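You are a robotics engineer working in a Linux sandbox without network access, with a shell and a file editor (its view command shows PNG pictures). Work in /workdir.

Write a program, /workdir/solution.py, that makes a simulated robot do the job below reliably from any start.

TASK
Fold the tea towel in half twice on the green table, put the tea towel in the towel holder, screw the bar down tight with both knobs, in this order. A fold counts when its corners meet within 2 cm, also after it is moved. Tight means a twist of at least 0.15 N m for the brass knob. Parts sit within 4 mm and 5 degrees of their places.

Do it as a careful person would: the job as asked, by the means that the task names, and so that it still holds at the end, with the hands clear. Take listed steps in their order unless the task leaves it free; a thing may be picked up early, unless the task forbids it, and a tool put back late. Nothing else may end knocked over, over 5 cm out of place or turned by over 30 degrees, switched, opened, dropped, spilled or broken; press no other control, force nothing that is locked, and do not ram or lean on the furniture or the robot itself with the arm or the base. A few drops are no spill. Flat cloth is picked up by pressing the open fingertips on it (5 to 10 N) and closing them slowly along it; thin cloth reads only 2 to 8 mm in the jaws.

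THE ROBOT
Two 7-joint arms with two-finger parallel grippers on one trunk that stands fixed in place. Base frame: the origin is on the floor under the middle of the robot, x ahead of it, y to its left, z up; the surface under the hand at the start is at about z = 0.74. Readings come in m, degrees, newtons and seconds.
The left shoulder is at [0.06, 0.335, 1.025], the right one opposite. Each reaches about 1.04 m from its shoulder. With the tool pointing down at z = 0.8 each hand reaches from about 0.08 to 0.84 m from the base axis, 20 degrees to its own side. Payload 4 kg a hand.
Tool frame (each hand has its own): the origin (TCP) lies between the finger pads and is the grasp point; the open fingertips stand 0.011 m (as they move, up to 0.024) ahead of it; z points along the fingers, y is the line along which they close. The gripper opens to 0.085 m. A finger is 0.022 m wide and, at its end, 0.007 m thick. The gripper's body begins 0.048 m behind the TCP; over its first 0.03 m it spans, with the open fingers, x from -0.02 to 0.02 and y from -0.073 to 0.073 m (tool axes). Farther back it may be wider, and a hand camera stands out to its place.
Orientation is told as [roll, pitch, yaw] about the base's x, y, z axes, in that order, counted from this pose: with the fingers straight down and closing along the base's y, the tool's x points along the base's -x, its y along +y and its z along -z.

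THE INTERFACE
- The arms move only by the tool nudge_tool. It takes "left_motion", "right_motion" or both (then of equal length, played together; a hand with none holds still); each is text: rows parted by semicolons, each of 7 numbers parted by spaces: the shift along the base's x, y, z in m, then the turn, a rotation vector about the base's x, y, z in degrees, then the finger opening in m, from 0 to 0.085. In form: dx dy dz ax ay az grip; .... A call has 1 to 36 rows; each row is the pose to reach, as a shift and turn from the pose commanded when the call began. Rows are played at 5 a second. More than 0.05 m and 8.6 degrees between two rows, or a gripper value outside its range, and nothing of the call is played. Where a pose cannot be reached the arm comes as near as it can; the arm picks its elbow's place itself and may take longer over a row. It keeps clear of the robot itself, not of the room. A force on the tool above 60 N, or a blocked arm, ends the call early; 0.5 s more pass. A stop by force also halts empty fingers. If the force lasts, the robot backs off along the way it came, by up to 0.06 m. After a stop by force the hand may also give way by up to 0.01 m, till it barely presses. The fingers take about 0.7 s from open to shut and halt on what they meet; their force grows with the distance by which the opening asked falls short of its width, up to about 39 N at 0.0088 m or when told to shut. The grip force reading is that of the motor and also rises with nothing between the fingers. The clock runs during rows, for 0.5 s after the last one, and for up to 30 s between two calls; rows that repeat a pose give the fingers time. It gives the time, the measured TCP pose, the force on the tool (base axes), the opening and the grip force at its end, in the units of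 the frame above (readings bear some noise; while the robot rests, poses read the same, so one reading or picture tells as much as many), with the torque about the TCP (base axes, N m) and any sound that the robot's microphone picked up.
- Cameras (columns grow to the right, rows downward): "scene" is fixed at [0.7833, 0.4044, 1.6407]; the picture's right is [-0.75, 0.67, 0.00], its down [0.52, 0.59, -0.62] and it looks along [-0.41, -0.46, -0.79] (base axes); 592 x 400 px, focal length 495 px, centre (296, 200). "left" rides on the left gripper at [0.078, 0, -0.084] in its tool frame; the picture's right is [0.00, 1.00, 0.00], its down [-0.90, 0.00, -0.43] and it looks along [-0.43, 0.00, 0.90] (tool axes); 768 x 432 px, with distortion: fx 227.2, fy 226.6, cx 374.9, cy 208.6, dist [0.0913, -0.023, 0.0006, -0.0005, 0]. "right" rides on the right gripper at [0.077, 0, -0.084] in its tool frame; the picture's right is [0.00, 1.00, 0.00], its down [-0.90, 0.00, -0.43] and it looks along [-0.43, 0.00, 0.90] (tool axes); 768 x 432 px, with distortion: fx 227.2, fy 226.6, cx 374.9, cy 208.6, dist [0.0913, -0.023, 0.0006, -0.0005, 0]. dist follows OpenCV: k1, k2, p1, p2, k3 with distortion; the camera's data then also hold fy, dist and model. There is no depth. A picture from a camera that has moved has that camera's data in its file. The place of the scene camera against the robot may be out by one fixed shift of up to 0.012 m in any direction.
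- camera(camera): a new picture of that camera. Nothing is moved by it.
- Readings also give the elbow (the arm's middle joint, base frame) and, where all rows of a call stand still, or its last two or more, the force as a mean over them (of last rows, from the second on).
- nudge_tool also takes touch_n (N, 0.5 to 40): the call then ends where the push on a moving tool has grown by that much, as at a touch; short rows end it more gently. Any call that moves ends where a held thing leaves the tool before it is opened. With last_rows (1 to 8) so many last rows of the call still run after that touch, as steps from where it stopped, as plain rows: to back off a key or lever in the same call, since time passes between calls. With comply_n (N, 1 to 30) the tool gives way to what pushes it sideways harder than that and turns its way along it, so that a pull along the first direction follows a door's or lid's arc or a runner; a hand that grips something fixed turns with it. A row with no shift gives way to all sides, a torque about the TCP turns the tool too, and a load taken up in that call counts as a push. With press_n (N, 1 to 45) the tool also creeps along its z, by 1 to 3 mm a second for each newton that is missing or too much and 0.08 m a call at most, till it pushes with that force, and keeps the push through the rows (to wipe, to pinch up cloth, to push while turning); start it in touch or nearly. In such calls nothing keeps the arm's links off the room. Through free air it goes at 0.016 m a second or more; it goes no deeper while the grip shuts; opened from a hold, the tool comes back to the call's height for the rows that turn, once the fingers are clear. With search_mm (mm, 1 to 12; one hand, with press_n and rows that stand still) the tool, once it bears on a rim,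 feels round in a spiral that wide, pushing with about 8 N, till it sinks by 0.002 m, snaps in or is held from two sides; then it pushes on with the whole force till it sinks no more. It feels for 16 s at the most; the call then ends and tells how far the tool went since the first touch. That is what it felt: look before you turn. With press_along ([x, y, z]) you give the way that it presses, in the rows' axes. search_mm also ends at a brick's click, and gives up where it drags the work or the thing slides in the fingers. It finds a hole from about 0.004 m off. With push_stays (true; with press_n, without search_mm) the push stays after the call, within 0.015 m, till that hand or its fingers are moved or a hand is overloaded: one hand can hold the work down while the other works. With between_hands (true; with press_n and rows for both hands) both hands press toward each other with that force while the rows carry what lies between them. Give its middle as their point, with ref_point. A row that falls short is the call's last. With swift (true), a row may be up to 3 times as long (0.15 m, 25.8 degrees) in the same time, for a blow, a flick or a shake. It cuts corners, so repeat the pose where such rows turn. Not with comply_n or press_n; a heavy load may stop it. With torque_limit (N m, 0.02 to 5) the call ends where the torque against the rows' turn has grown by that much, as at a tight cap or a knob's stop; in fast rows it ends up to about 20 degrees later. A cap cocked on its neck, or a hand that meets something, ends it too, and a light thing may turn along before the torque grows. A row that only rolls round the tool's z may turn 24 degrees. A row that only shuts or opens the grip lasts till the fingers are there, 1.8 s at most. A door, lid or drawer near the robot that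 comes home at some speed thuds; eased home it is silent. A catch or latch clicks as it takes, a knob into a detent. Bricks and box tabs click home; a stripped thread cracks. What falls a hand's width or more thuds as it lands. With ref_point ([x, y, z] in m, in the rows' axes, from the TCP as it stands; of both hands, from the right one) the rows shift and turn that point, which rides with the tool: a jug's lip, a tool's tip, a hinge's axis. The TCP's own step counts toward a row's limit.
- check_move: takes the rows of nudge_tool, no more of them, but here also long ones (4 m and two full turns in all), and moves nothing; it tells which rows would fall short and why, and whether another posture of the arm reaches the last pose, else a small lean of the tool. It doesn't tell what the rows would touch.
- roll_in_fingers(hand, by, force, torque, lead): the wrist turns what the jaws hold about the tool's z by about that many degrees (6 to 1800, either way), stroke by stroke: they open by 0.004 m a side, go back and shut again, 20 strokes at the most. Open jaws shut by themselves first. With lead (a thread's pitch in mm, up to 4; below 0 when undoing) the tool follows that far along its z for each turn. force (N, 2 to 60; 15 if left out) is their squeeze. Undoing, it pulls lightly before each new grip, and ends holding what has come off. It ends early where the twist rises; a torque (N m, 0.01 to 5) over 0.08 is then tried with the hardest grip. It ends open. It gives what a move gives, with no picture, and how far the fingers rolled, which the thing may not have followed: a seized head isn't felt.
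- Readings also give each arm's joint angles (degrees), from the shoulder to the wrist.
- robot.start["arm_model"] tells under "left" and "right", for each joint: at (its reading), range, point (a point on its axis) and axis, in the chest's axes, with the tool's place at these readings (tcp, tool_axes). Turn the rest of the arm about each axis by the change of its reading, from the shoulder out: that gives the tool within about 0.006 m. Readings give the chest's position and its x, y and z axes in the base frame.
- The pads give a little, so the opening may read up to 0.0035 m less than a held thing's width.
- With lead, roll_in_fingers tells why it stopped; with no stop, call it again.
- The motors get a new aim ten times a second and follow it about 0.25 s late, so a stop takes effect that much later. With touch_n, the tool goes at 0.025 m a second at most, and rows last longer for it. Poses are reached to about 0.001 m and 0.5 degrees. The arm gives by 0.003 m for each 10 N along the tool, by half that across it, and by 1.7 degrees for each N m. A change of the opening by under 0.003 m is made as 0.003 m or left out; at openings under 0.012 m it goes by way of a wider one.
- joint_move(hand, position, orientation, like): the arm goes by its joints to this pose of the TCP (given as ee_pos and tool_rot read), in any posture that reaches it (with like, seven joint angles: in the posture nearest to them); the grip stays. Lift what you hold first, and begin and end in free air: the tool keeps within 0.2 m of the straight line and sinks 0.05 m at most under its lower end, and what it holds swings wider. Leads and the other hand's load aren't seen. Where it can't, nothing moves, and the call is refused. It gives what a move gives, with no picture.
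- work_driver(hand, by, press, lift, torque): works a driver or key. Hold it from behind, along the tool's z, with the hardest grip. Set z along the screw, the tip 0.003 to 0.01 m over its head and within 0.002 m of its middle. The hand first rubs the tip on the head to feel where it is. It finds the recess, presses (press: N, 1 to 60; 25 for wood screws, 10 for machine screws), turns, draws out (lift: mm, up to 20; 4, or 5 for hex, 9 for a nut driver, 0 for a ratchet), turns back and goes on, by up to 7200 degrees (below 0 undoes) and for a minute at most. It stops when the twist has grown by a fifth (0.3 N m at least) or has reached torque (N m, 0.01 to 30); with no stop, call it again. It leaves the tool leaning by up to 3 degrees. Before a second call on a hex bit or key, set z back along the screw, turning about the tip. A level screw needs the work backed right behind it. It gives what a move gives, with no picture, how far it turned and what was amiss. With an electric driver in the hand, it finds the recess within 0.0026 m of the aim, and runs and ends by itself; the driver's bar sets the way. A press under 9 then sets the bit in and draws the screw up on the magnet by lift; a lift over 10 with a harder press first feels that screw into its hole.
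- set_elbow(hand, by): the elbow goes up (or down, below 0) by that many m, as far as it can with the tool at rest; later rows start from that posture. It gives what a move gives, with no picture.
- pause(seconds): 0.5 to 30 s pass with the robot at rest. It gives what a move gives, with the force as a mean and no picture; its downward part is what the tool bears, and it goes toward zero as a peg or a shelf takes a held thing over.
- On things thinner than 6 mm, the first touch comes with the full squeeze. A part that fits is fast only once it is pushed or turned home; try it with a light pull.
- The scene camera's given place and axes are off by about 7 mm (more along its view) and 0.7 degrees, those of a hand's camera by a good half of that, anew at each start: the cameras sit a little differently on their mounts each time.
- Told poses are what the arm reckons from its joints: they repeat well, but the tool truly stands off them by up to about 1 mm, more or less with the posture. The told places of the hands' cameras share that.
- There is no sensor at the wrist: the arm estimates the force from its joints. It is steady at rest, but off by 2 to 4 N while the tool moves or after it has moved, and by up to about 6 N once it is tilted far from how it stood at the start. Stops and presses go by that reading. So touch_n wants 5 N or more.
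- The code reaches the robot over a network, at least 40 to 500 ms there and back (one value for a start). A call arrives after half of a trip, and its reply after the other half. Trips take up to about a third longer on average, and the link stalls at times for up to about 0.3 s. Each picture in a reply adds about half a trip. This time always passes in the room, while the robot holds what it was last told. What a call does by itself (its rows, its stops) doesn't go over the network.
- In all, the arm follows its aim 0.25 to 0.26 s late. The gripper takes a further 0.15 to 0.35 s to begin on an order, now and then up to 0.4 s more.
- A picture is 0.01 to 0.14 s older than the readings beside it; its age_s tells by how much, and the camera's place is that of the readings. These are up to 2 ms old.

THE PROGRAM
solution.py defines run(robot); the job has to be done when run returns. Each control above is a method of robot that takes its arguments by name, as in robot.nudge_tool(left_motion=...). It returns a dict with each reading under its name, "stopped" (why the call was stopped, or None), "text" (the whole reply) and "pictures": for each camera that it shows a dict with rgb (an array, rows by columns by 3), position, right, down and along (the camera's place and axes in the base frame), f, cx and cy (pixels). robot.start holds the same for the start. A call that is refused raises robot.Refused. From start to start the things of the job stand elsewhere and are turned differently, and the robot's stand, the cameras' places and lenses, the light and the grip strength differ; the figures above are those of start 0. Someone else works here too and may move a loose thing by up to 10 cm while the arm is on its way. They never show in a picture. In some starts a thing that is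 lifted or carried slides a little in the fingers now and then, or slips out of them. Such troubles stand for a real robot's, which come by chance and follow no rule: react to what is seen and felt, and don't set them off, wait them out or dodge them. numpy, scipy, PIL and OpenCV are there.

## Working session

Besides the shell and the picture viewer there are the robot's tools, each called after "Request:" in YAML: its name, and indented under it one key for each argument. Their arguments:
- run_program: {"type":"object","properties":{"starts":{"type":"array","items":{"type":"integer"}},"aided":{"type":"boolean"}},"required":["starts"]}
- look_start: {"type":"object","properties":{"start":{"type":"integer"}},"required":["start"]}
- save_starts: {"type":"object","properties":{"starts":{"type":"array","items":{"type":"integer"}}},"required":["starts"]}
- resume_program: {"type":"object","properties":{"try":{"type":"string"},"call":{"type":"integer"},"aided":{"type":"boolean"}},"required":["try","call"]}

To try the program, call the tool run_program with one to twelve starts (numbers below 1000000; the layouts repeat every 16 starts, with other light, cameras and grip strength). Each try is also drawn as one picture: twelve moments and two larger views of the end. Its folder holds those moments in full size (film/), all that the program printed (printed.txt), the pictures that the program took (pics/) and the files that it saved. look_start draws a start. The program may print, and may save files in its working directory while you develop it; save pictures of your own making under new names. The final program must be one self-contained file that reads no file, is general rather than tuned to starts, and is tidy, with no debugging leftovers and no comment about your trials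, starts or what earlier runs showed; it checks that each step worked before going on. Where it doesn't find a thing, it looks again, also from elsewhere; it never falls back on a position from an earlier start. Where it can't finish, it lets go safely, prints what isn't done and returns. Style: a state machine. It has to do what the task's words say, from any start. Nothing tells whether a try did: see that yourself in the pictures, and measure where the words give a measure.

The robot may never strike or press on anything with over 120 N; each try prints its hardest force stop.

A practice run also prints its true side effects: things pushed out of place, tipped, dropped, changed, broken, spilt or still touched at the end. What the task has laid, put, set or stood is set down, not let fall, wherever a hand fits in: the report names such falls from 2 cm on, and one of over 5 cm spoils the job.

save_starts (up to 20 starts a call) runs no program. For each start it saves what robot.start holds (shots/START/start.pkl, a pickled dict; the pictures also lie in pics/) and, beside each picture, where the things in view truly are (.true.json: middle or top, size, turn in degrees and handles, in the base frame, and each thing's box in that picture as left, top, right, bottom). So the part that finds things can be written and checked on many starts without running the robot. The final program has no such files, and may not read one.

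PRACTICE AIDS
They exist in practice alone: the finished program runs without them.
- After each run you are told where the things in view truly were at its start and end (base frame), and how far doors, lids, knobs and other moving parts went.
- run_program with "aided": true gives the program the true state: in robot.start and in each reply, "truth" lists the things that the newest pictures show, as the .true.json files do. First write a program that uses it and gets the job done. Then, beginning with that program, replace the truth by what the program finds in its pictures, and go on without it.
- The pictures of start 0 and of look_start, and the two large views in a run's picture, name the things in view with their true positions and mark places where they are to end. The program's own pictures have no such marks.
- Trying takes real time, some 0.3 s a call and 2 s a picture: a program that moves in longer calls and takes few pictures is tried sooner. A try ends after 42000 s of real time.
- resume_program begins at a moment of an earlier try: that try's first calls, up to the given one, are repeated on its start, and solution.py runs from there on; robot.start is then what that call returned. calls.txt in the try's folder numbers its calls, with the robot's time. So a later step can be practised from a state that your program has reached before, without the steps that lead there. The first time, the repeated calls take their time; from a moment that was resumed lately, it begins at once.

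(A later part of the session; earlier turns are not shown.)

View /tmp/m_scene.png

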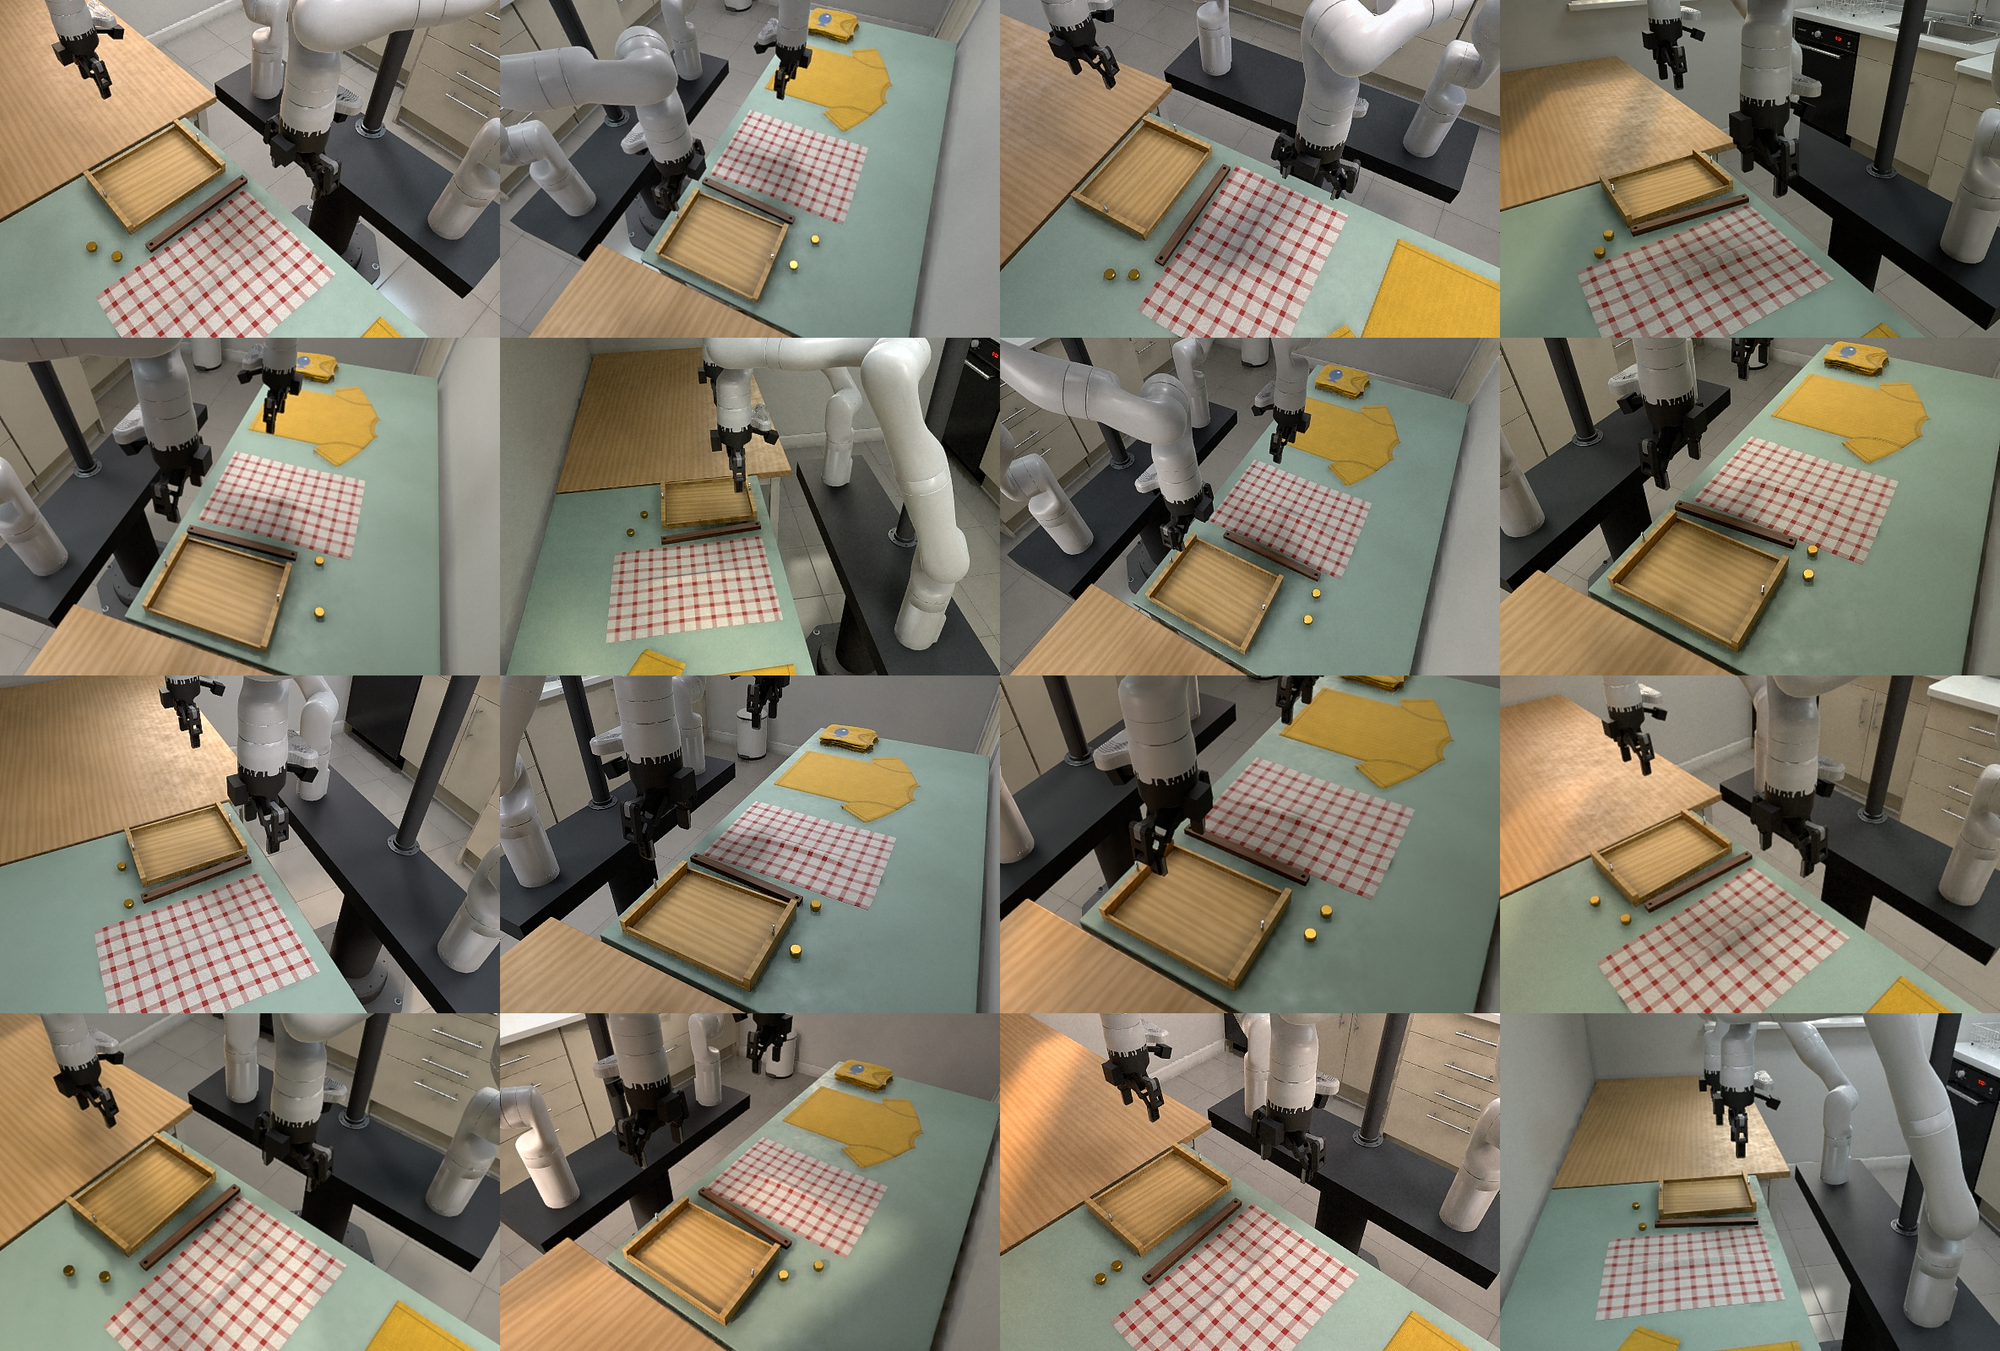

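View /tmp/m_left.png

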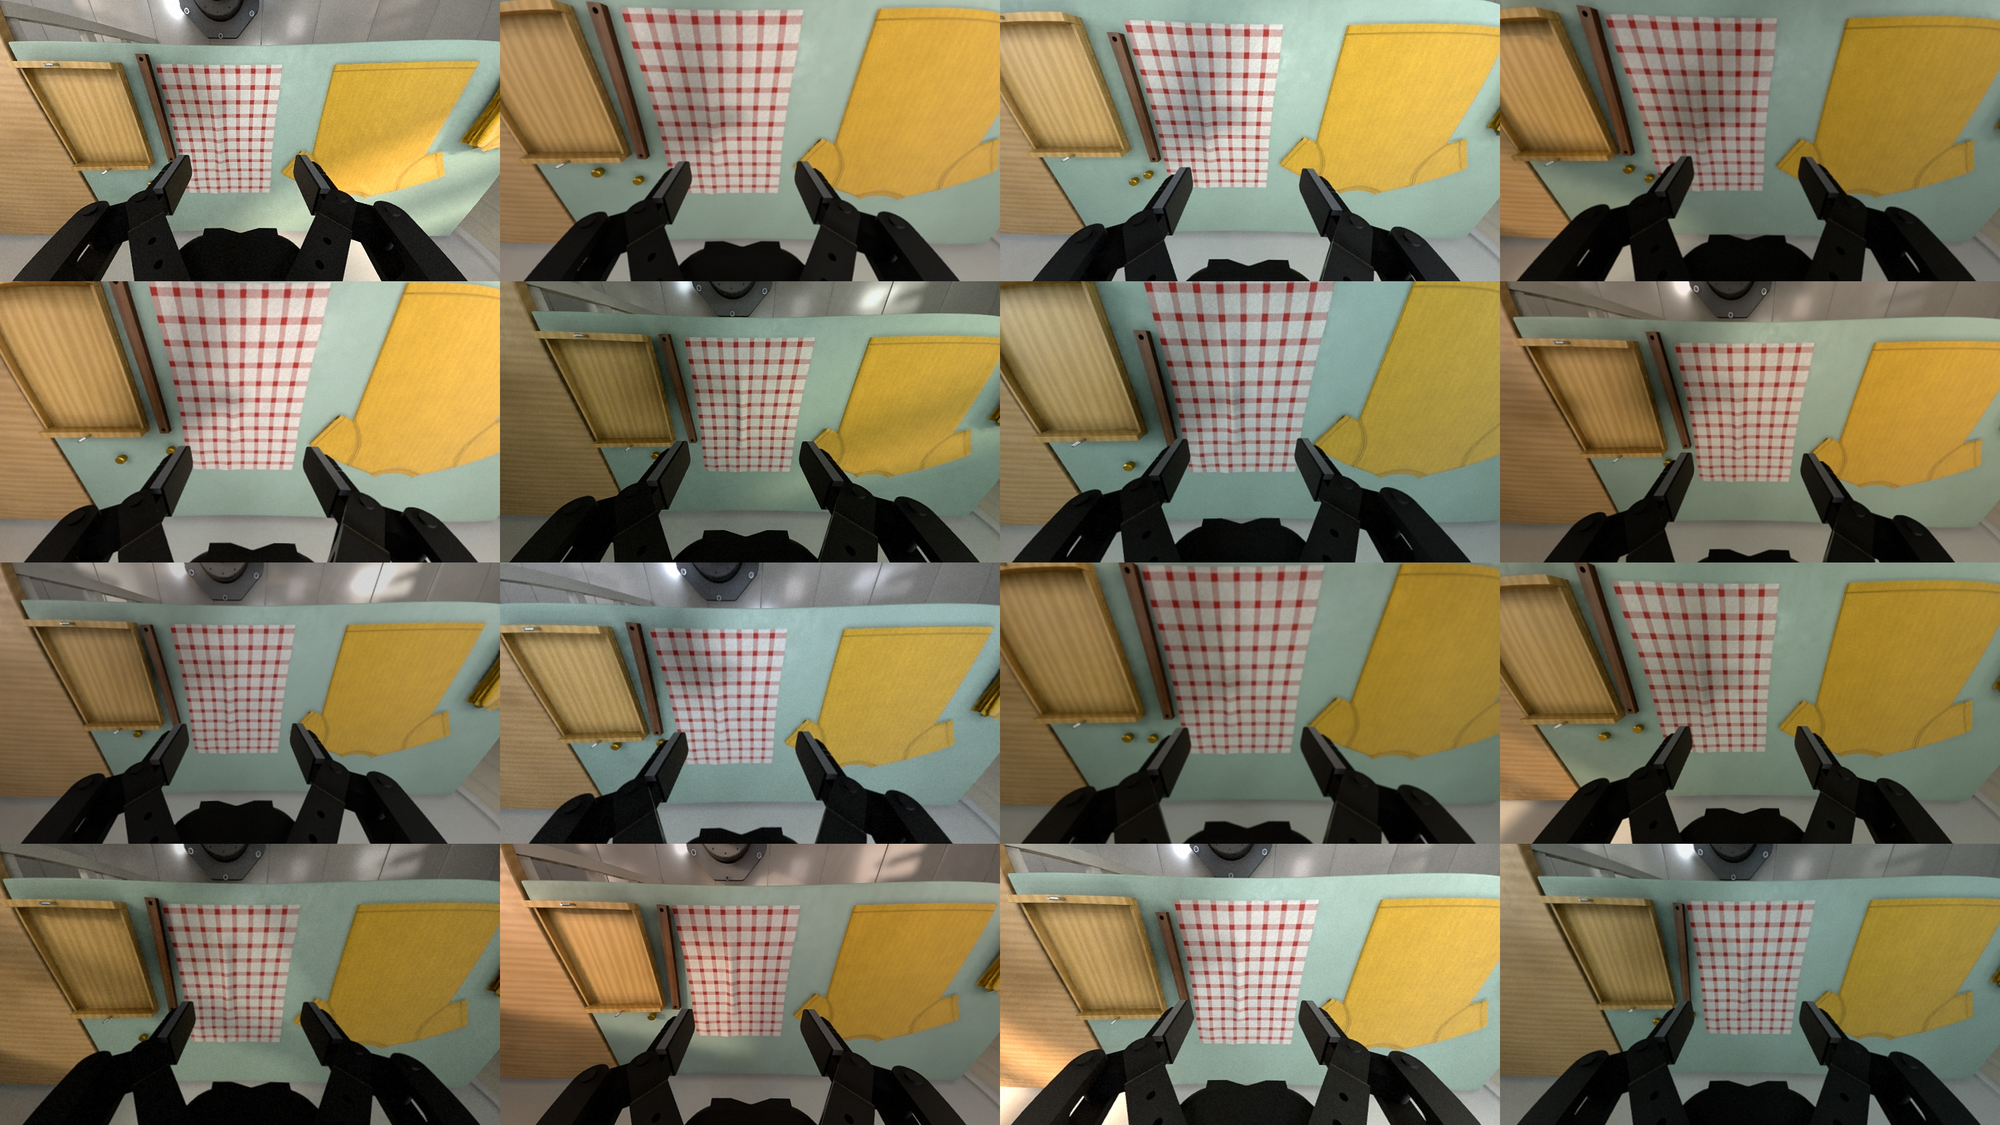

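```bash
mkdir -p /workdir/dev && cd /workdir/dev && cat > base.py <<'E'
import time, pickle
import numpy as np
import cv2
from scipy.spatial.transform import Rotation as Rot

R0 = np.diag([-1.0, 1.0, -1.0])
def rpy(roll=0, pitch=0, yaw=0):
    return Rot.from_euler('xyz', [roll, pitch, yaw], degrees=True).as_matrix() @ R0
def Rz(a): return Rot.from_euler('z', a, degrees=True).as_matrix()
def Ry(a): return Rot.from_euler('y', a, degrees=True).as_matrix()
def Rx(a): return Rot.from_euler('x', a, degrees=True).as_matrix()
def rv(R): return Rot.from_matrix(R).as_rotvec(degrees=True)
def A(*a): return np.array(a, float)

class Bot:
    def __init__(s, robot):
        s.r = robot
        s.last = robot.start
        s.grip = {h: min(0.085, robot.start[h+'_finger_gap']) for h in ('left','right')}
        s.t0 = time.time()
        s.truth = robot.start.get('truth')
        s.n = 0
    def take(s, out):
        s.n += 1
        if 'left_ee_pos' in out: s.last = out
        if out.get('truth'): s.truth = out['truth']
        return out
    def pos(s, h): return np.array(s.last[h+'_ee_pos'])
    def rot(s, h): return rpy(*s.last[h+'_tool_rot'])
    def force(s, h): return np.array(s.last[h+'_ft_force'])
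    def gap(s, h): return s.last[h+'_finger_gap']
    def rows(s, h, poses):
        p0, Q0 = s.pos(h), s.rot(h)
        return '; '.join(' '.join('%.5f' % v for v in [*(p-p0), *rv(Q @ Q0.T), g]) for p, Q, g in poses)
    def play(s, paths, **kw):
        n = max(len(v) for v in paths.values())
        paths = {h: list(v)+[v[-1]]*(n-len(v)) for h, v in paths.items()}
        for i in range(0, n, 36):
            out = s.take(s.r.nudge_tool(**{h+'_motion': s.rows(h, v[i:i+36]) for h, v in paths.items()}, **kw))
            for h, v in paths.items(): s.grip[h] = v[i:i+36][-1][2]
            if out['stopped']:
                print('   STOP', out['stopped']); break
        return out
    def line(s, h, p=None, Q=None, g=None, step=0.04, ang=7.5, n=None, frm=None):
        p0, Q0, g0 = frm or (s.pos(h), s.rot(h), s.grip[h])
        p = p0 if p is None else np.array(p, float); Q = Q0 if Q is None else Q; g = g0 if g is None else g
        w = rv(Q @ Q0.T)
        n = n or int(max(1, np.ceil(np.linalg.norm(p-p0)/step), np.ceil(np.linalg.norm(w)/ang)))
        return [(p0+(p-p0)*t, Rot.from_rotvec(w*t, degrees=True).as_matrix() @ Q0, g0+(g-g0)*t) for t in np.arange(1, n+1)/n]
    def go(s, step=0.04, **targets):
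        kw = {k: targets.pop(k) for k in list(targets) if k not in ('left','right')}
        n = max(len(s.line(h, *t, step=step)) for h, t in targets.items())
        return s.play({h: s.line(h, *t, n=n) for h, t in targets.items()}, **kw)
    def cam(s, c):
        out = s.take(s.r.camera(camera=c))
        return out['pictures'][c]
    def show(s, tag=''):
        L = s.last
        print('[%d] %s t=%.1f real=%.0f' % (s.n, tag, L['time_s'], time.time()-s.t0))
        for h in ('left','right'):
            print('    ', h, L[h+'_ee_pos'], L[h+'_tool_rot'], 'F', L[h+'_ft_force'], 'T', L[h+'_wrist_torque'], 'gap', L[h+'_finger_gap'], L[h+'_gripper_force'], 'q', L[h+'_joint angles'])
    def things(s, name):
        T = s.truth['things'] if isinstance(s.truth, dict) else s.truth
        return [t for t in T if t['name'] == name]
E
cat > e1.py <<'E'
def run(robot):
    b = Bot(robot)
    print(robot.start.get('truth'))
    out = b.go(right=([0.66,-0.265,0.86], rpy(0,0,0)), left=([0.55,0.1,0.95], rpy(0,0,0)))
    print(out['text']); print(out.keys(), out['pictures'].keys() if 'pictures' in out else None)
    b.show()
    b.cam('right'); b.show()
    b.go(right=([0.72,-0.14,0.80], rpy(0,0,0))); b.show()
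    b.cam('right')
    b.go(right=([0.66,-0.10,0.80], rpy(0,0,0))); b.show()
    b.cam('right')
    b.go(right=([0.66,-0.265,0.85], rpy(0,0,0))); b.show()
    b.go(right=([0.66,-0.265,0.85], rpy(0,0,90))); b.show()
    b.cam('right')
    b.go(right=([0.515,-0.265,0.87], rpy(0,0,90))); b.show()
    b.cam('right')
    b.go(right=([0.515,-0.265,0.87], rpy(0,0,0))); b.show()
    for h, p in (('right',[0.78,-0.05,0.755]),('right',[0.80,-0.07,0.755]),('left',[0.78,0.215,0.755]),('left',[0.80,0.235,0.755]),('right',[0.77,-0.1,0.76])):
        for pit in (0,-10,-20):
            o = robot.check_move(**{h+'_motion': b.rows(h, [(A(p[0],p[1],0.87), rpy(0,pit,0), 0.085),(A(*p), rpy(0,pit,0), 0.085)])})
            print(h,p,pit,o['text'])
    print(o)
    b.show()
E
cat base.py e1.py > ../solution.py
```

```text
(no output)
```

Request:
run_program:
  starts: [0]
  aided: true

```text
start 0: the program ran to its end; ended at 22 s after 27 calls; force stops 0; side effects: none; picture: runs/002_start0/film.png
truly, at the start (base frame, m): tea towel middle [0.585, 0.08, 0.741], its own corners [[0.802, -0.074, 0.741], [0.804, 0.237, 0.741], [0.366, 0.238, 0.741], [0.367, -0.077, 0.742]], 99% lying open; green table top [0.675, 0.29, 0.74], turned 90.0 degrees; towel holder top [0.515, -0.265, 0.748], turned -180.0 degrees; holder bar middle [0.5, -0.097, 0.748], turned -179.0 degrees; brass knob middle [0.718, -0.122, 0.749], turned 95.0 degrees; brass knob middle [0.749, -0.182, 0.749], turned 97.0 degrees; towel holder middle [0.515, -0.265, 0.772], turned -180.0 degrees
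truly, at the end (base frame, m): tea towel middle [0.585, 0.08, 0.741], its own corners [[0.802, -0.074, 0.741], [0.804, 0.237, 0.741], [0.366, 0.238, 0.741], [0.367, -0.077, 0.742]], 99% lying open; green table top [0.675, 0.29, 0.74], turned 90.0 degrees; towel holder top [0.515, -0.265, 0.748], turned -180.0 degrees; holder bar middle [0.5, -0.097, 0.748], turned -179.0 degrees; brass knob middle [0.718, -0.122, 0.749], turned 95.0 degrees; brass knob middle [0.749, -0.182, 0.749], turned 97.0 degrees; towel holder middle [0.515, -0.265, 0.772], turned -180.0 degrees
, 0.755] -10 every row is in reach
left [0.78, 0.215, 0.755] -20 every row is in reach
left [0.8, 0.235, 0.755] 0 left hand would fall short: row 1, 2 (row 1: joint 4 at its end (1 is at the shoulder); short by 0.036 m and 0.0 degrees; no clear posture reaches the last pose from here; it does with the tool turned by [0.0, -15.0, 0.0] degrees about the base axes)
left [0.8, 0.235, 0.755] -10 every row is in reach
left [0.8, 0.235, 0.755] -20 every row is in reach
right [0.77, -0.1, 0.76] 0 right hand would fall short: row 1, 2 (row 1: joint 7 at its end (1 is at the shoulder); short by 0.064 m and 0.0 degrees; no clear posture reaches the last pose from here; it does with the tool turned by [11.0, -11.0, 0.0] degrees about the base axes)
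right [0.77, -0.1, 0.76] -10 right hand would fall short: row 1, 2 (row 1: joint 7 at its end (1 is at the shoulder); short by 0.022 m and 1.0 degrees; another posture of the arm reaches the last pose)
right [0.77, -0.1, 0.76] -20 every row is in reach
{'stopped': None, 'text': 'every row is in reach', 'every row is in reach': '', 'truth': [{'name': 'tea towel', 'centre': [0.585, 0.08, 0.741], 'corners': [[0.366, 0.238, 0.741], [0.367, -0.077, 0.742], [0.802, -0.074, 0.741], [0.804, 0.237, 0.741]], 'top_z': 0.753, 'own_corners': [[0.802, -0.074, 0.741], [0.804, 0.237, 0.741], [0.366, 0.238, 0.741], [0.367, -0.077, 0.742]], 'lies_open': 0.99}, {'name': 'green table', 'top': [0.675, 0.29, 0.74], 'size': [1.37, 0.69], 'yaw': 90.0}, {'name': 'towel holder', 'top': [0.515, -0.265, 0.748], 'size': [0.27, 0.206], 'yaw': -180.0}, {'name': 'holder bar', 'centre': [0.5, -0.097, 0.748], 'size': [0.306, 0.022, 0.016], 'yaw': -179.0, 'tilt': 0, 'foot_top_z': [0.74, 0.756]}, {'name': 'brass knob', 'centre': [0.718, -0.122, 0.749], 'size': [0.024, 0.023, 0.018], 'yaw': 95.0, 'tilt': 0, 'foot_top_z': [0.74, 0.758]}, {'name': 'brass knob', 'centre': [0.749, -0.182, 0.749], 'size': [0.024, 0.023, 0.018], 'yaw': 97.0, 'tilt': 0, 'foot_top_z': [0.74, 0.758]}, {'name': 'towel holder', 'centre': [0.515, -0.265, 0.772], 'size': [0.298, 0.218, 0.065], 'yaw': -180.0, 'tilt': 0, 'foot_top_z': [0.74, 0.805]}], 'pictures': {}}
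[12]  t=18.7 real=81
     left [0.5501, 0.0997, 0.9498] [0.1, 0.0, 0.1] F [1.5, -1.7, -1.3] T [0.37, 0.27, 0.09] gap 0.0851 0.0 q [5.4, 41.2, -37.9, 73.1, 24.9, 74.0, 136.8]
     right [0.5143, -0.2654, 0.8702] [-0.2, 0.1, 0.0] F [1.4, 0.6, 0.4] T [0.07, 0.26, 0.0] gap 0.0851 0.0 q [51.1, 54.2, 79.1, 100.6, -55.3, 75.0, -138.8]
```

```bash
cd /workdir; ls -R runs/002_start0 | head -80; cut -c1-400 runs/002_start0/printed.txt | head -70; cat runs/002_start0/calls.txt | cut -c1-200 | head -20
```

```text
runs/002_start0:
calls.txt
film
film.png
pics
printed.txt
solution.py

runs/002_start0/film:
00_0s.png
01_0s.png
02_6s.png
03_6s.png
04_6s.png
05_12s.png
06_12s.png
07_19s.png
08_19s.png
09_19s.png
10_22s.png
11_22s.png

runs/002_start0/pics:
000_left.json
000_left.png
000_right.json
000_right.png
000_scene.json
000_scene.png
002_right.json
002_right.png
005_right.json
005_right.png
007_right.json
007_right.png
011_right.json
011_right.png
013_right.json
013_right.png
[{'name': 'tea towel', 'centre': [0.585, 0.08, 0.741], 'corners': [[0.366, 0.238, 0.741], [0.367, -0.077, 0.742], [0.802, -0.074, 0.741], [0.804, 0.237, 0.741]], 'top_z': 0.753, 'own_corners': [[0.802, -0.074, 0.741], [0.804, 0.237, 0.741], [0.366, 0.238, 0.741], [0.367, -0.077, 0.742]], 'lies_open': 0.99}, {'name': 'green table', 'top': [0.675, 0.29, 0.74], 'size': [1.37, 0.69], 'yaw': 90.0}, {'n
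time_s: 2.6
left_ee_pos: [0.55, 0.0994, 0.9499]
left_tool_rot: [0.1, 0.0, 0.1]
left_ft_force: [1.5, -1.0, -1.7]
left_wrist_torque: [0.13, 0.34, 0.14]
left_finger_gap: 0.0851
left_gripper_force: 0.0
left_joint angles: [5.4, 41.2, -37.9, 73.1, 24.9, 73.9, 136.7]
left_elbow: [0.3329, 0.311, 1.3439]
right_ee_pos: [0.6602, -0.2656, 0.8611]
right_tool_rot: [0.0, 0.0, 0.0]
right_ft_force: [-1.2, 0.1, 0.5]
right_wrist_torque: [0.03, -0.04, -0.12]
right_finger_gap: 0.0851
right_gripper_force: 0.0
right_joint angles: [25.8, 53.9, 43.9, 66.7, -36.0, 72.4, -163.7]
right_elbow: [0.372, -0.1881, 1.269]
left joints allow a turn about the tool's z of: [60.0, -360.0]
right joints allow a turn about the tool's z of: [20.0, -360.0]
chest position: [0.0001, -0.0001, 1.0246]
chest axes: [[1.0, 0.0, 0.0], [0.0, 1.0, 0.0], [0.0, 0.0, 1.0]]
dict_keys(['stopped', 'text', 'time_s', 'left_ee_pos', 'left_tool_rot', 'left_ft_force', 'left_wrist_torque', 'left_finger_gap', 'left_gripper_force', 'left_joint angles', 'left_elbow', 'right_ee_pos', 'right_tool_rot', 'right_ft_force', 'right_wrist_torque', 'right_finger_gap', 'right_gripper_force', 'right_joint angles', 'right_elbow', "left joints allow a turn about the tool's z of", "right joi
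[1]  t=2.6 real=5
     left [0.55, 0.0994, 0.9499] [0.1, 0.0, 0.1] F [1.5, -1.0, -1.7] T [0.13, 0.34, 0.14] gap 0.0851 0.0 q [5.4, 41.2, -37.9, 73.1, 24.9, 73.9, 136.7]
     right [0.6602, -0.2656, 0.8611] [0.0, 0.0, 0.0] F [-1.2, 0.1, 0.5] T [0.03, -0.04, -0.12] gap 0.0851 0.0 q [25.8, 53.9, 43.9, 66.7, -36.0, 72.4, -163.7]
[2]  t=2.6 real=7
     left [0.55, 0.0994, 0.9499] [0.1, 0.0, 0.1] F [1.5, -1.0, -1.7] T [0.13, 0.34, 0.14] gap 0.0851 0.0 q [5.4, 41.2, -37.9, 73.1, 24.9, 73.9, 136.7]
     right [0.6602, -0.2656, 0.8611] [0.0, 0.0, 0.0] F [-1.2, 0.1, 0.5] T [0.03, -0.04, -0.12] gap 0.0851 0.0 q [25.8, 53.9, 43.9, 66.7, -36.0, 72.4, -163.7]
[3]  t=5.5 real=11
     left [0.55, 0.0995, 0.9497] [0.1, 0.0, 0.1] F [1.4, -0.9, -1.6] T [0.16, 0.31, 0.12] gap 0.0851 0.1 q [5.4, 41.2, -37.9, 73.1, 24.9, 74.0, 136.8]
     right [0.7199, -0.1394, 0.7991] [0.0, 0.0, 0.1] F [0.0, -0.5, 0.4] T [0.15, -0.08, 0.07] gap 0.0851 0.0 q [32.7, 74.4, 66.0, 41.5, -61.9, 86.7, -175.3]
[5]  t=7.0 real=15
     left [0.55, 0.0994, 0.9495] [0.1, 0.1, 0.1] F [1.4, -1.3, -1.9] T [0.23, 0.33, 0.06] gap 0.0851 0.1 q [5.4, 41.2, -37.9, 73.0, 24.9, 74.0, 136.8]
     right [0.6598, -0.1009, 0.7998] [0.0, -0.2, -0.1] F [-0.3, -0.8, 0.5] T [0.21, 0.1, 0.07] gap 0.0851 0.1 q [44.4, 70.6, 67.4, 59.1, -61.6, 81.7, -171.4]
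[7]  t=8.9 real=25
     left [0.5501, 0.0998, 0.9497] [0.1, 0.0, 0.1] F [1.5, -1.2, -1.9] T [0.22, 0.35, 0.06] gap 0.0851 0.0 q [5.4, 41.2, -37.9, 73.1, 24.9, 73.9, 136.8]
     right [0.6598, -0.2647, 0.8503] [0.3, 0.0, 0.1] F [1.4, 0.7, 1.1] T [-0.06, 0.32, 0.0] gap 0.0851 0.0 q [33.7, 63.6, 69.0, 68.0, -57.8, 82.6, -152.7]
[8]  t=12.0 real=37
     left [0.5501, 0.0997, 0.9498] [0.1, 0.0, 0.1] F [1.5, -1.1, -1.8] T [0.2, 0.35, 0.06] gap 0.0851 0.1 q [5.4, 41.2, -37.9, 73.1, 24.9, 73.9, 136.8]
     right [0.6605, -0.2643, 0.8499] [-0.4, 0.1, 90.0] F [0.8, -1.1, 0.7] T [0.18, 0.11, -0.03] gap 0.0851 0.1 q [29.9, 57.7, 54.1, 68.1, -45.2, 74.5, -68.8]
[10]  t=14.6 real=48
     left [0.5501, 0.0997, 0.9498] [0.1, 0.0, 0.1] F [1.4, -1.9, -1.3] T [0.38, 0.28, 0.05] gap 0.0851 0.0 q [5.4, 41.2, -37.9, 73.1, 24.9, 73.9, 136.8]
     right [0.5152, -0.2647, 0.87] [0.2, 0.1, 89.8] F [1.6, 0.3, -0.5] T [-0.03, 0.33, 0.04] gap 0.0851 0.1 q [44.1, 42.5, 59.0, 100.1, -40.9, 62.0, -61.2]
[12]  t=18.7 real=66
     left [0.5501, 0.0997, 0.9498] [0.1, 0.0, 0.1] F [1.5, -1.7, -1.3] T [0.37, 0.27, 0.09] gap 0.0851 0.0 q [5.4, 41.2, -37.9, 73.1, 24.9, 74.0, 136.8]
     right [0.5143, -0.2654, 0.8702] [-0.2, 0.1, 0.0] F [1.4, 0.6, 0.4] T [0.07, 0.26, 0.0] gap 0.0851 0.0 q [51.1, 54.2, 79.1, 100.6, -55.3, 75.0, -138.8]
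right [0.78, -0.05, 0.755] 0 right hand would fall short: row 1, 2 (row 1: joint 7 at its end (1 is at the shoulder); short by 0.102 m and 0.0 degrees; no clear posture reaches the last pose from here; it does with the tool turned by [21.0, -21.0, 0.0] degrees about the base axes)
right [0.78, -0.05, 0.755] -10 right hand would fall short: row 1, 2 (row 1: joint 7 at its end (1 is at the shoulder); short by 0.067 m and 2.0 degrees; another posture of the arm reaches the last pose)
right [0.78, -0.05, 0.755] -20 right hand would fall short: row 1, 2 (row 1: joint 7 at its end (1 is at the shoulder); short by 0.022 m and 1.0 degrees; another posture of the arm reaches the last pose)
right [0.8, -0.07, 0.755] 0 right hand would fall short: row 1, 2 (row 1: joint 7 at its end (1 is at the shoulder); short by 0.107 m and 0.0 degrees; no clear posture reaches the last pose from here; it does with the tool turned by [21.0, -21.0, 0.0] degrees about the base axes)
right [0.8, -0.07, 0.755] -10 right hand would fall short: row 1, 2 (row 1: joint 7 at its end (1 is at the shoulder); short by 0.07 m and 2.0 degrees; another posture of the arm reaches the last pose)
right [0.8, -0.07, 0.755] -20 right hand would fall short: row 1, 2 (row 1: joint 7 at its end (1 is at the shoulder); short by 0.023 m and 1.0 degrees; another posture of the arm reaches the last pose)
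left [0.78, 0.215, 0.755] 0 left hand would fall short: row 1 (row 1: joint 4 at its end (1 is at the shoulder); short by 0.012 m and 0.0 degrees; another posture of the arm reaches the last pose)
left [0.78, 0.215, 0.755] -10 every row is in reach
left [0.78, 0.215, 0.755] -20 every row is in reach
left [0.8, 0.235, 0.755] 0 left hand would fall short: row 1, 2 (row 1: joint 4 at its end (1 is at the shoulder); short by 0.036 m and 0.0 degrees; no clear posture reaches the last pose from here; it does with the tool turned by [0.0, -15.0, 0.0] degrees about the base axes)
left [0.8, 0.235, 0.755] -10 every row is in reach
left [0.8, 0.235, 0.755] -20 every row is in reach
right [0.77, -0.1, 0.76] 0 right hand would fall short: row 1, 2 (row 1: joint 7 at its end (1 is at the shoulder); short by 0.064 m and 0.0 degrees; no clear posture reaches the last pose from here; it does with the tool turned by [11.0, -11.0, 0.0] degrees about the base axes)
right [0.77, -0.1, 0.76] -10 right hand would fall short: row 1, 2 (row 1: joint 7 at its end (1 is at the shoulder); short by 0.022 m and 1.0 degrees; another posture of the arm reaches the last pose)
right [0.77, -0.1, 0.76] -20 every row is in reach
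{'stopped': None, 'text': 'every row is in reach', 'every row is in reach': '', 'truth': [{'name': 'tea towel', 'centre': [0.585, 0.08, 0.741], 'corners': [[0.366, 0.238, 0.741], [0.367, -0.077, 0.742], [0.802, -0.074, 0.741], [0.804, 0.237, 0.741]], 'top_z': 0.753, 'own_corners': [[0.802, -0.074, 0.741], [0.804, 0.237, 0.741], [0.366, 0.238, 0.741], [0.367, -0.077, 0.742]], 'lies_open': 0.99}, {'
[12]  t=18.7 real=81
     left [0.5501, 0.0997, 0.9498] [0.1, 0.0, 0.1] F [1.5, -1.7, -1.3] T [0.37, 0.27, 0.09] gap 0.0851 0.0 q [5.4, 41.2, -37.9, 73.1, 24.9, 74.0, 136.8]
     right [0.5143, -0.2654, 0.8702] [-0.2, 0.1, 0.0] F [1.4, 0.6, 0.4] T [0.07, 0.26, 0.0] gap 0.0851 0.0 q [51.1, 54.2, 79.1, 100.6, -55.3, 75.0, -138.8]
1 2.6 s nudge_tool
2 2.8 s camera
3 5.5 s nudge_tool
4 5.8 s camera
5 7.0 s nudge_tool
6 7.2 s camera
7 8.9 s nudge_tool
8 12.0 s nudge_tool
9 12.2 s camera
10 14.6 s nudge_tool
11 14.7 s camera
12 18.7 s nudge_tool
13 18.9 s check_move
14 19.1 s check_move
15 19.3 s check_move
16 19.5 s check_move
17 19.7 s check_move
18 19.9 s check_move
19 20.1 s check_move
20 20.3 s check_move
```

View /workdir/runs/002_start0/film.png

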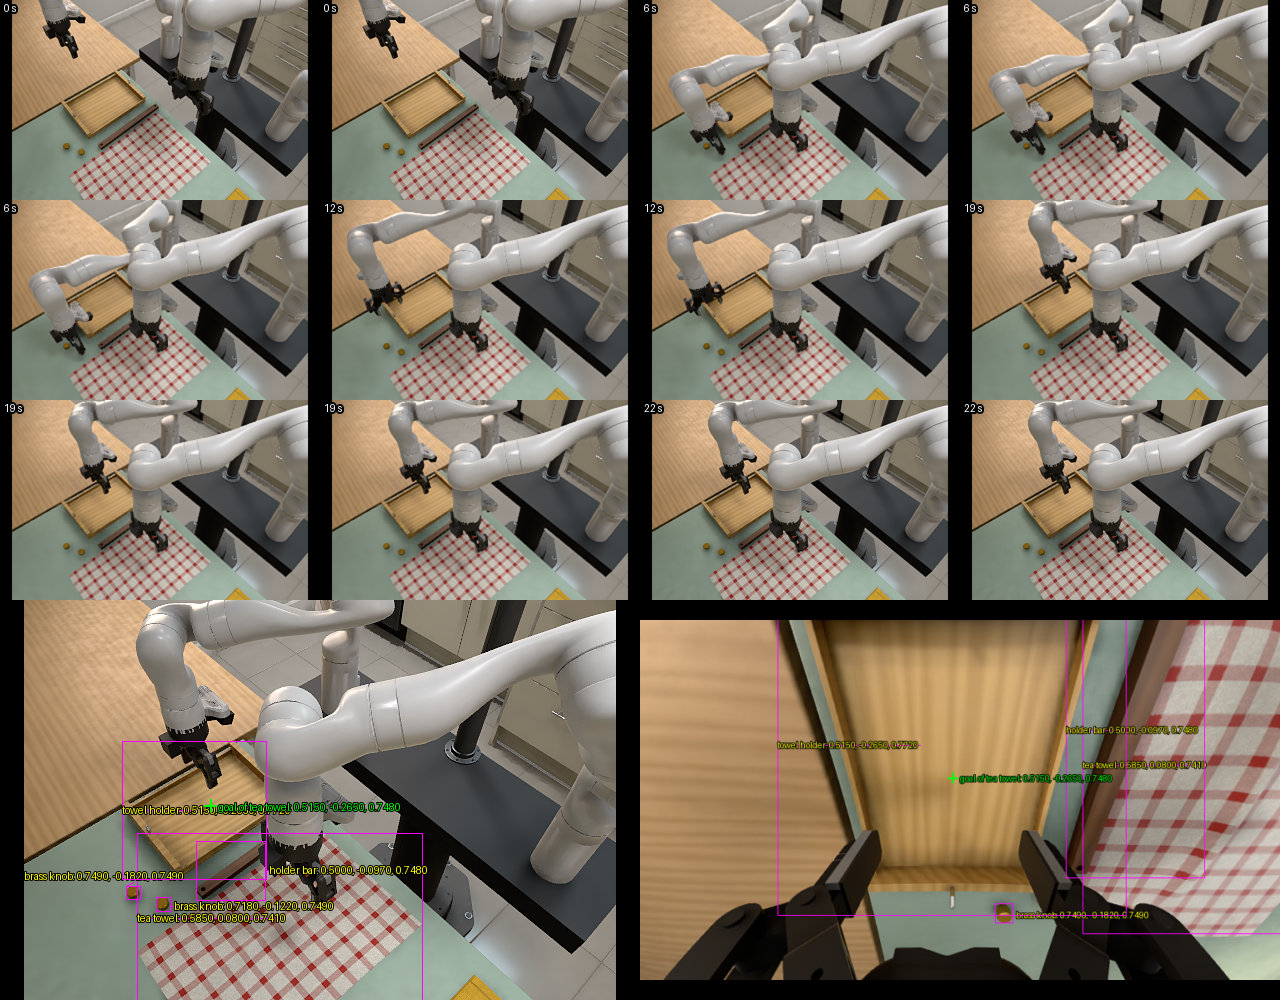

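```bash
cd /workdir && cat > dev/mont.py <<'E'
import sys,glob
from PIL import Image, ImageDraw
# usage: mont.py out cols width files...
out,cols,w=sys.argv[1],int(sys.argv[2]),int(sys.argv[3]); fs=sys.argv[4:]
ims=[Image.open(f).convert('RGB') for f in fs]
ims=[im.resize((w,int(im.height*w/im.width)),Image.LANCZOS) for im in ims]
h=max(i.height for i in ims); rows=(len(ims)+cols-1)//cols
M=Image.new('RGB',(cols*w,rows*h))
for i,(im,f) in enumerate(zip(ims,fs)):
    ImageDraw.Draw(im).text((3,3),f.split('/')[-1],fill=(255,255,0))
    M.paste(im,((i%cols)*w,(i//cols)*h))
M.save(out)
E
python3 dev/mont.py /tmp/m.png 2 900 runs/002_start0/pics/0{02,05,07,11}_right.png
```

```text
(no output)
```

View /tmp/m.png

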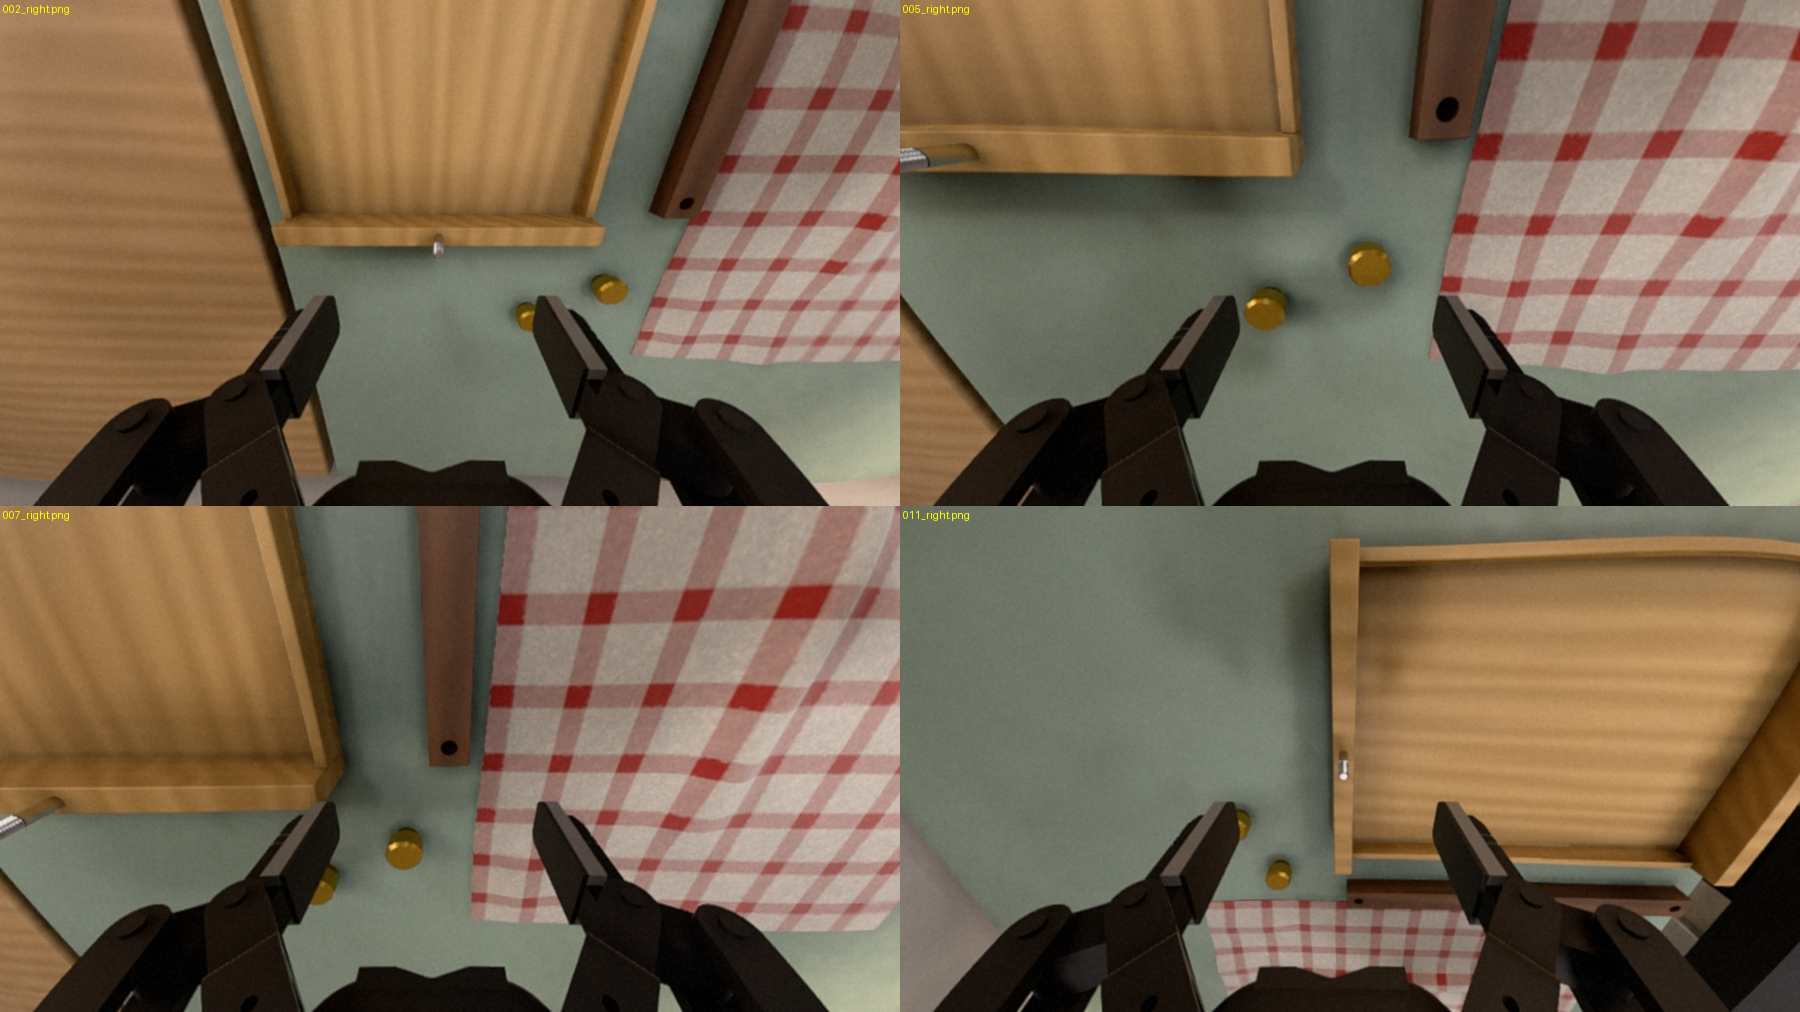

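```bash
cd /workdir/dev && cat >> base.py <<'E'
    def corners(s, tag=''):
        t = s.things('tea towel')
        if t: print('  ', tag, 'corners', t[0]['own_corners'], 'top', t[0]['top_z'], {k: v for k, v in t[0].items() if k not in ('name','corners','own_corners','top_z','box')})
        return np.array(t[0]['own_corners']) if t else None

def tcp(tip, Q, ahead=0.024):
    return np.array(tip, float) - ahead*Q[:, 2]
E
cat > e2.py <<'E'
def run(robot):
    b = Bot(robot)
    # near corners: left closes along x (straddles the edge), right closes along y
    QL, QR = rpy(0,0,90), rpy(0,0,180)
    pl, pr = A(0.378,0.218,0.74), A(0.381,-0.046,0.74)
    up = A(0,0,1)
    b.go(left=(tcp(pl+up*0.10,QL), QL, 0.04), right=(tcp(pr+up*0.10,QR), QR, 0.04)); b.show('above')
    b.go(left=(tcp(pl+up*0.006,QL), QL), right=(tcp(pr+up*0.006,QR), QR), step=0.02); b.show('low')
    b.cam('left'); b.cam('right')
    b.play({h: b.line(h, n=6) for h in ('left','right')}, press_n=8); b.show('pressed')
    b.play({h: b.line(h, g=0, n=10)+b.line(h, g=0, n=1)*2 for h in ('left','right')}, press_n=8); b.show('shut')
    b.cam('left'); b.cam('right'); b.corners()
    b.go(left=(b.pos('left')+up*0.05,), right=(b.pos('right')+up*0.05,), step=0.01); b.show('lift')
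    b.cam('left'); b.cam('right'); b.cam('scene'); b.corners()
    paths = {}
    for h, p, Q in (('left', pl, QL), ('right', pr, QR)):
        paths[h] = [(tcp(p+A(0.15-0.15*np.cos(a), 0, 0.008+0.12*np.sin(a)), Q), Q, 0) for a in np.linspace(0.4, np.pi, 24)]
    b.play(paths); b.show('laid')
    b.cam('left'); b.cam('right'); b.cam('scene'); b.corners()
    b.play({h: b.line(h, g=0.04, n=5) for h in ('left','right')}); b.show('open')
    b.cam('left'); b.cam('right'); b.corners()
    b.go(left=(b.pos('left')+up*0.08,), right=(b.pos('right')+up*0.08,), step=0.015); b.show('lift')
    b.cam('left'); b.cam('right'); b.cam('scene'); b.corners()
E
cat base.py e2.py > ../solution.py
```

```text
(no output)
```

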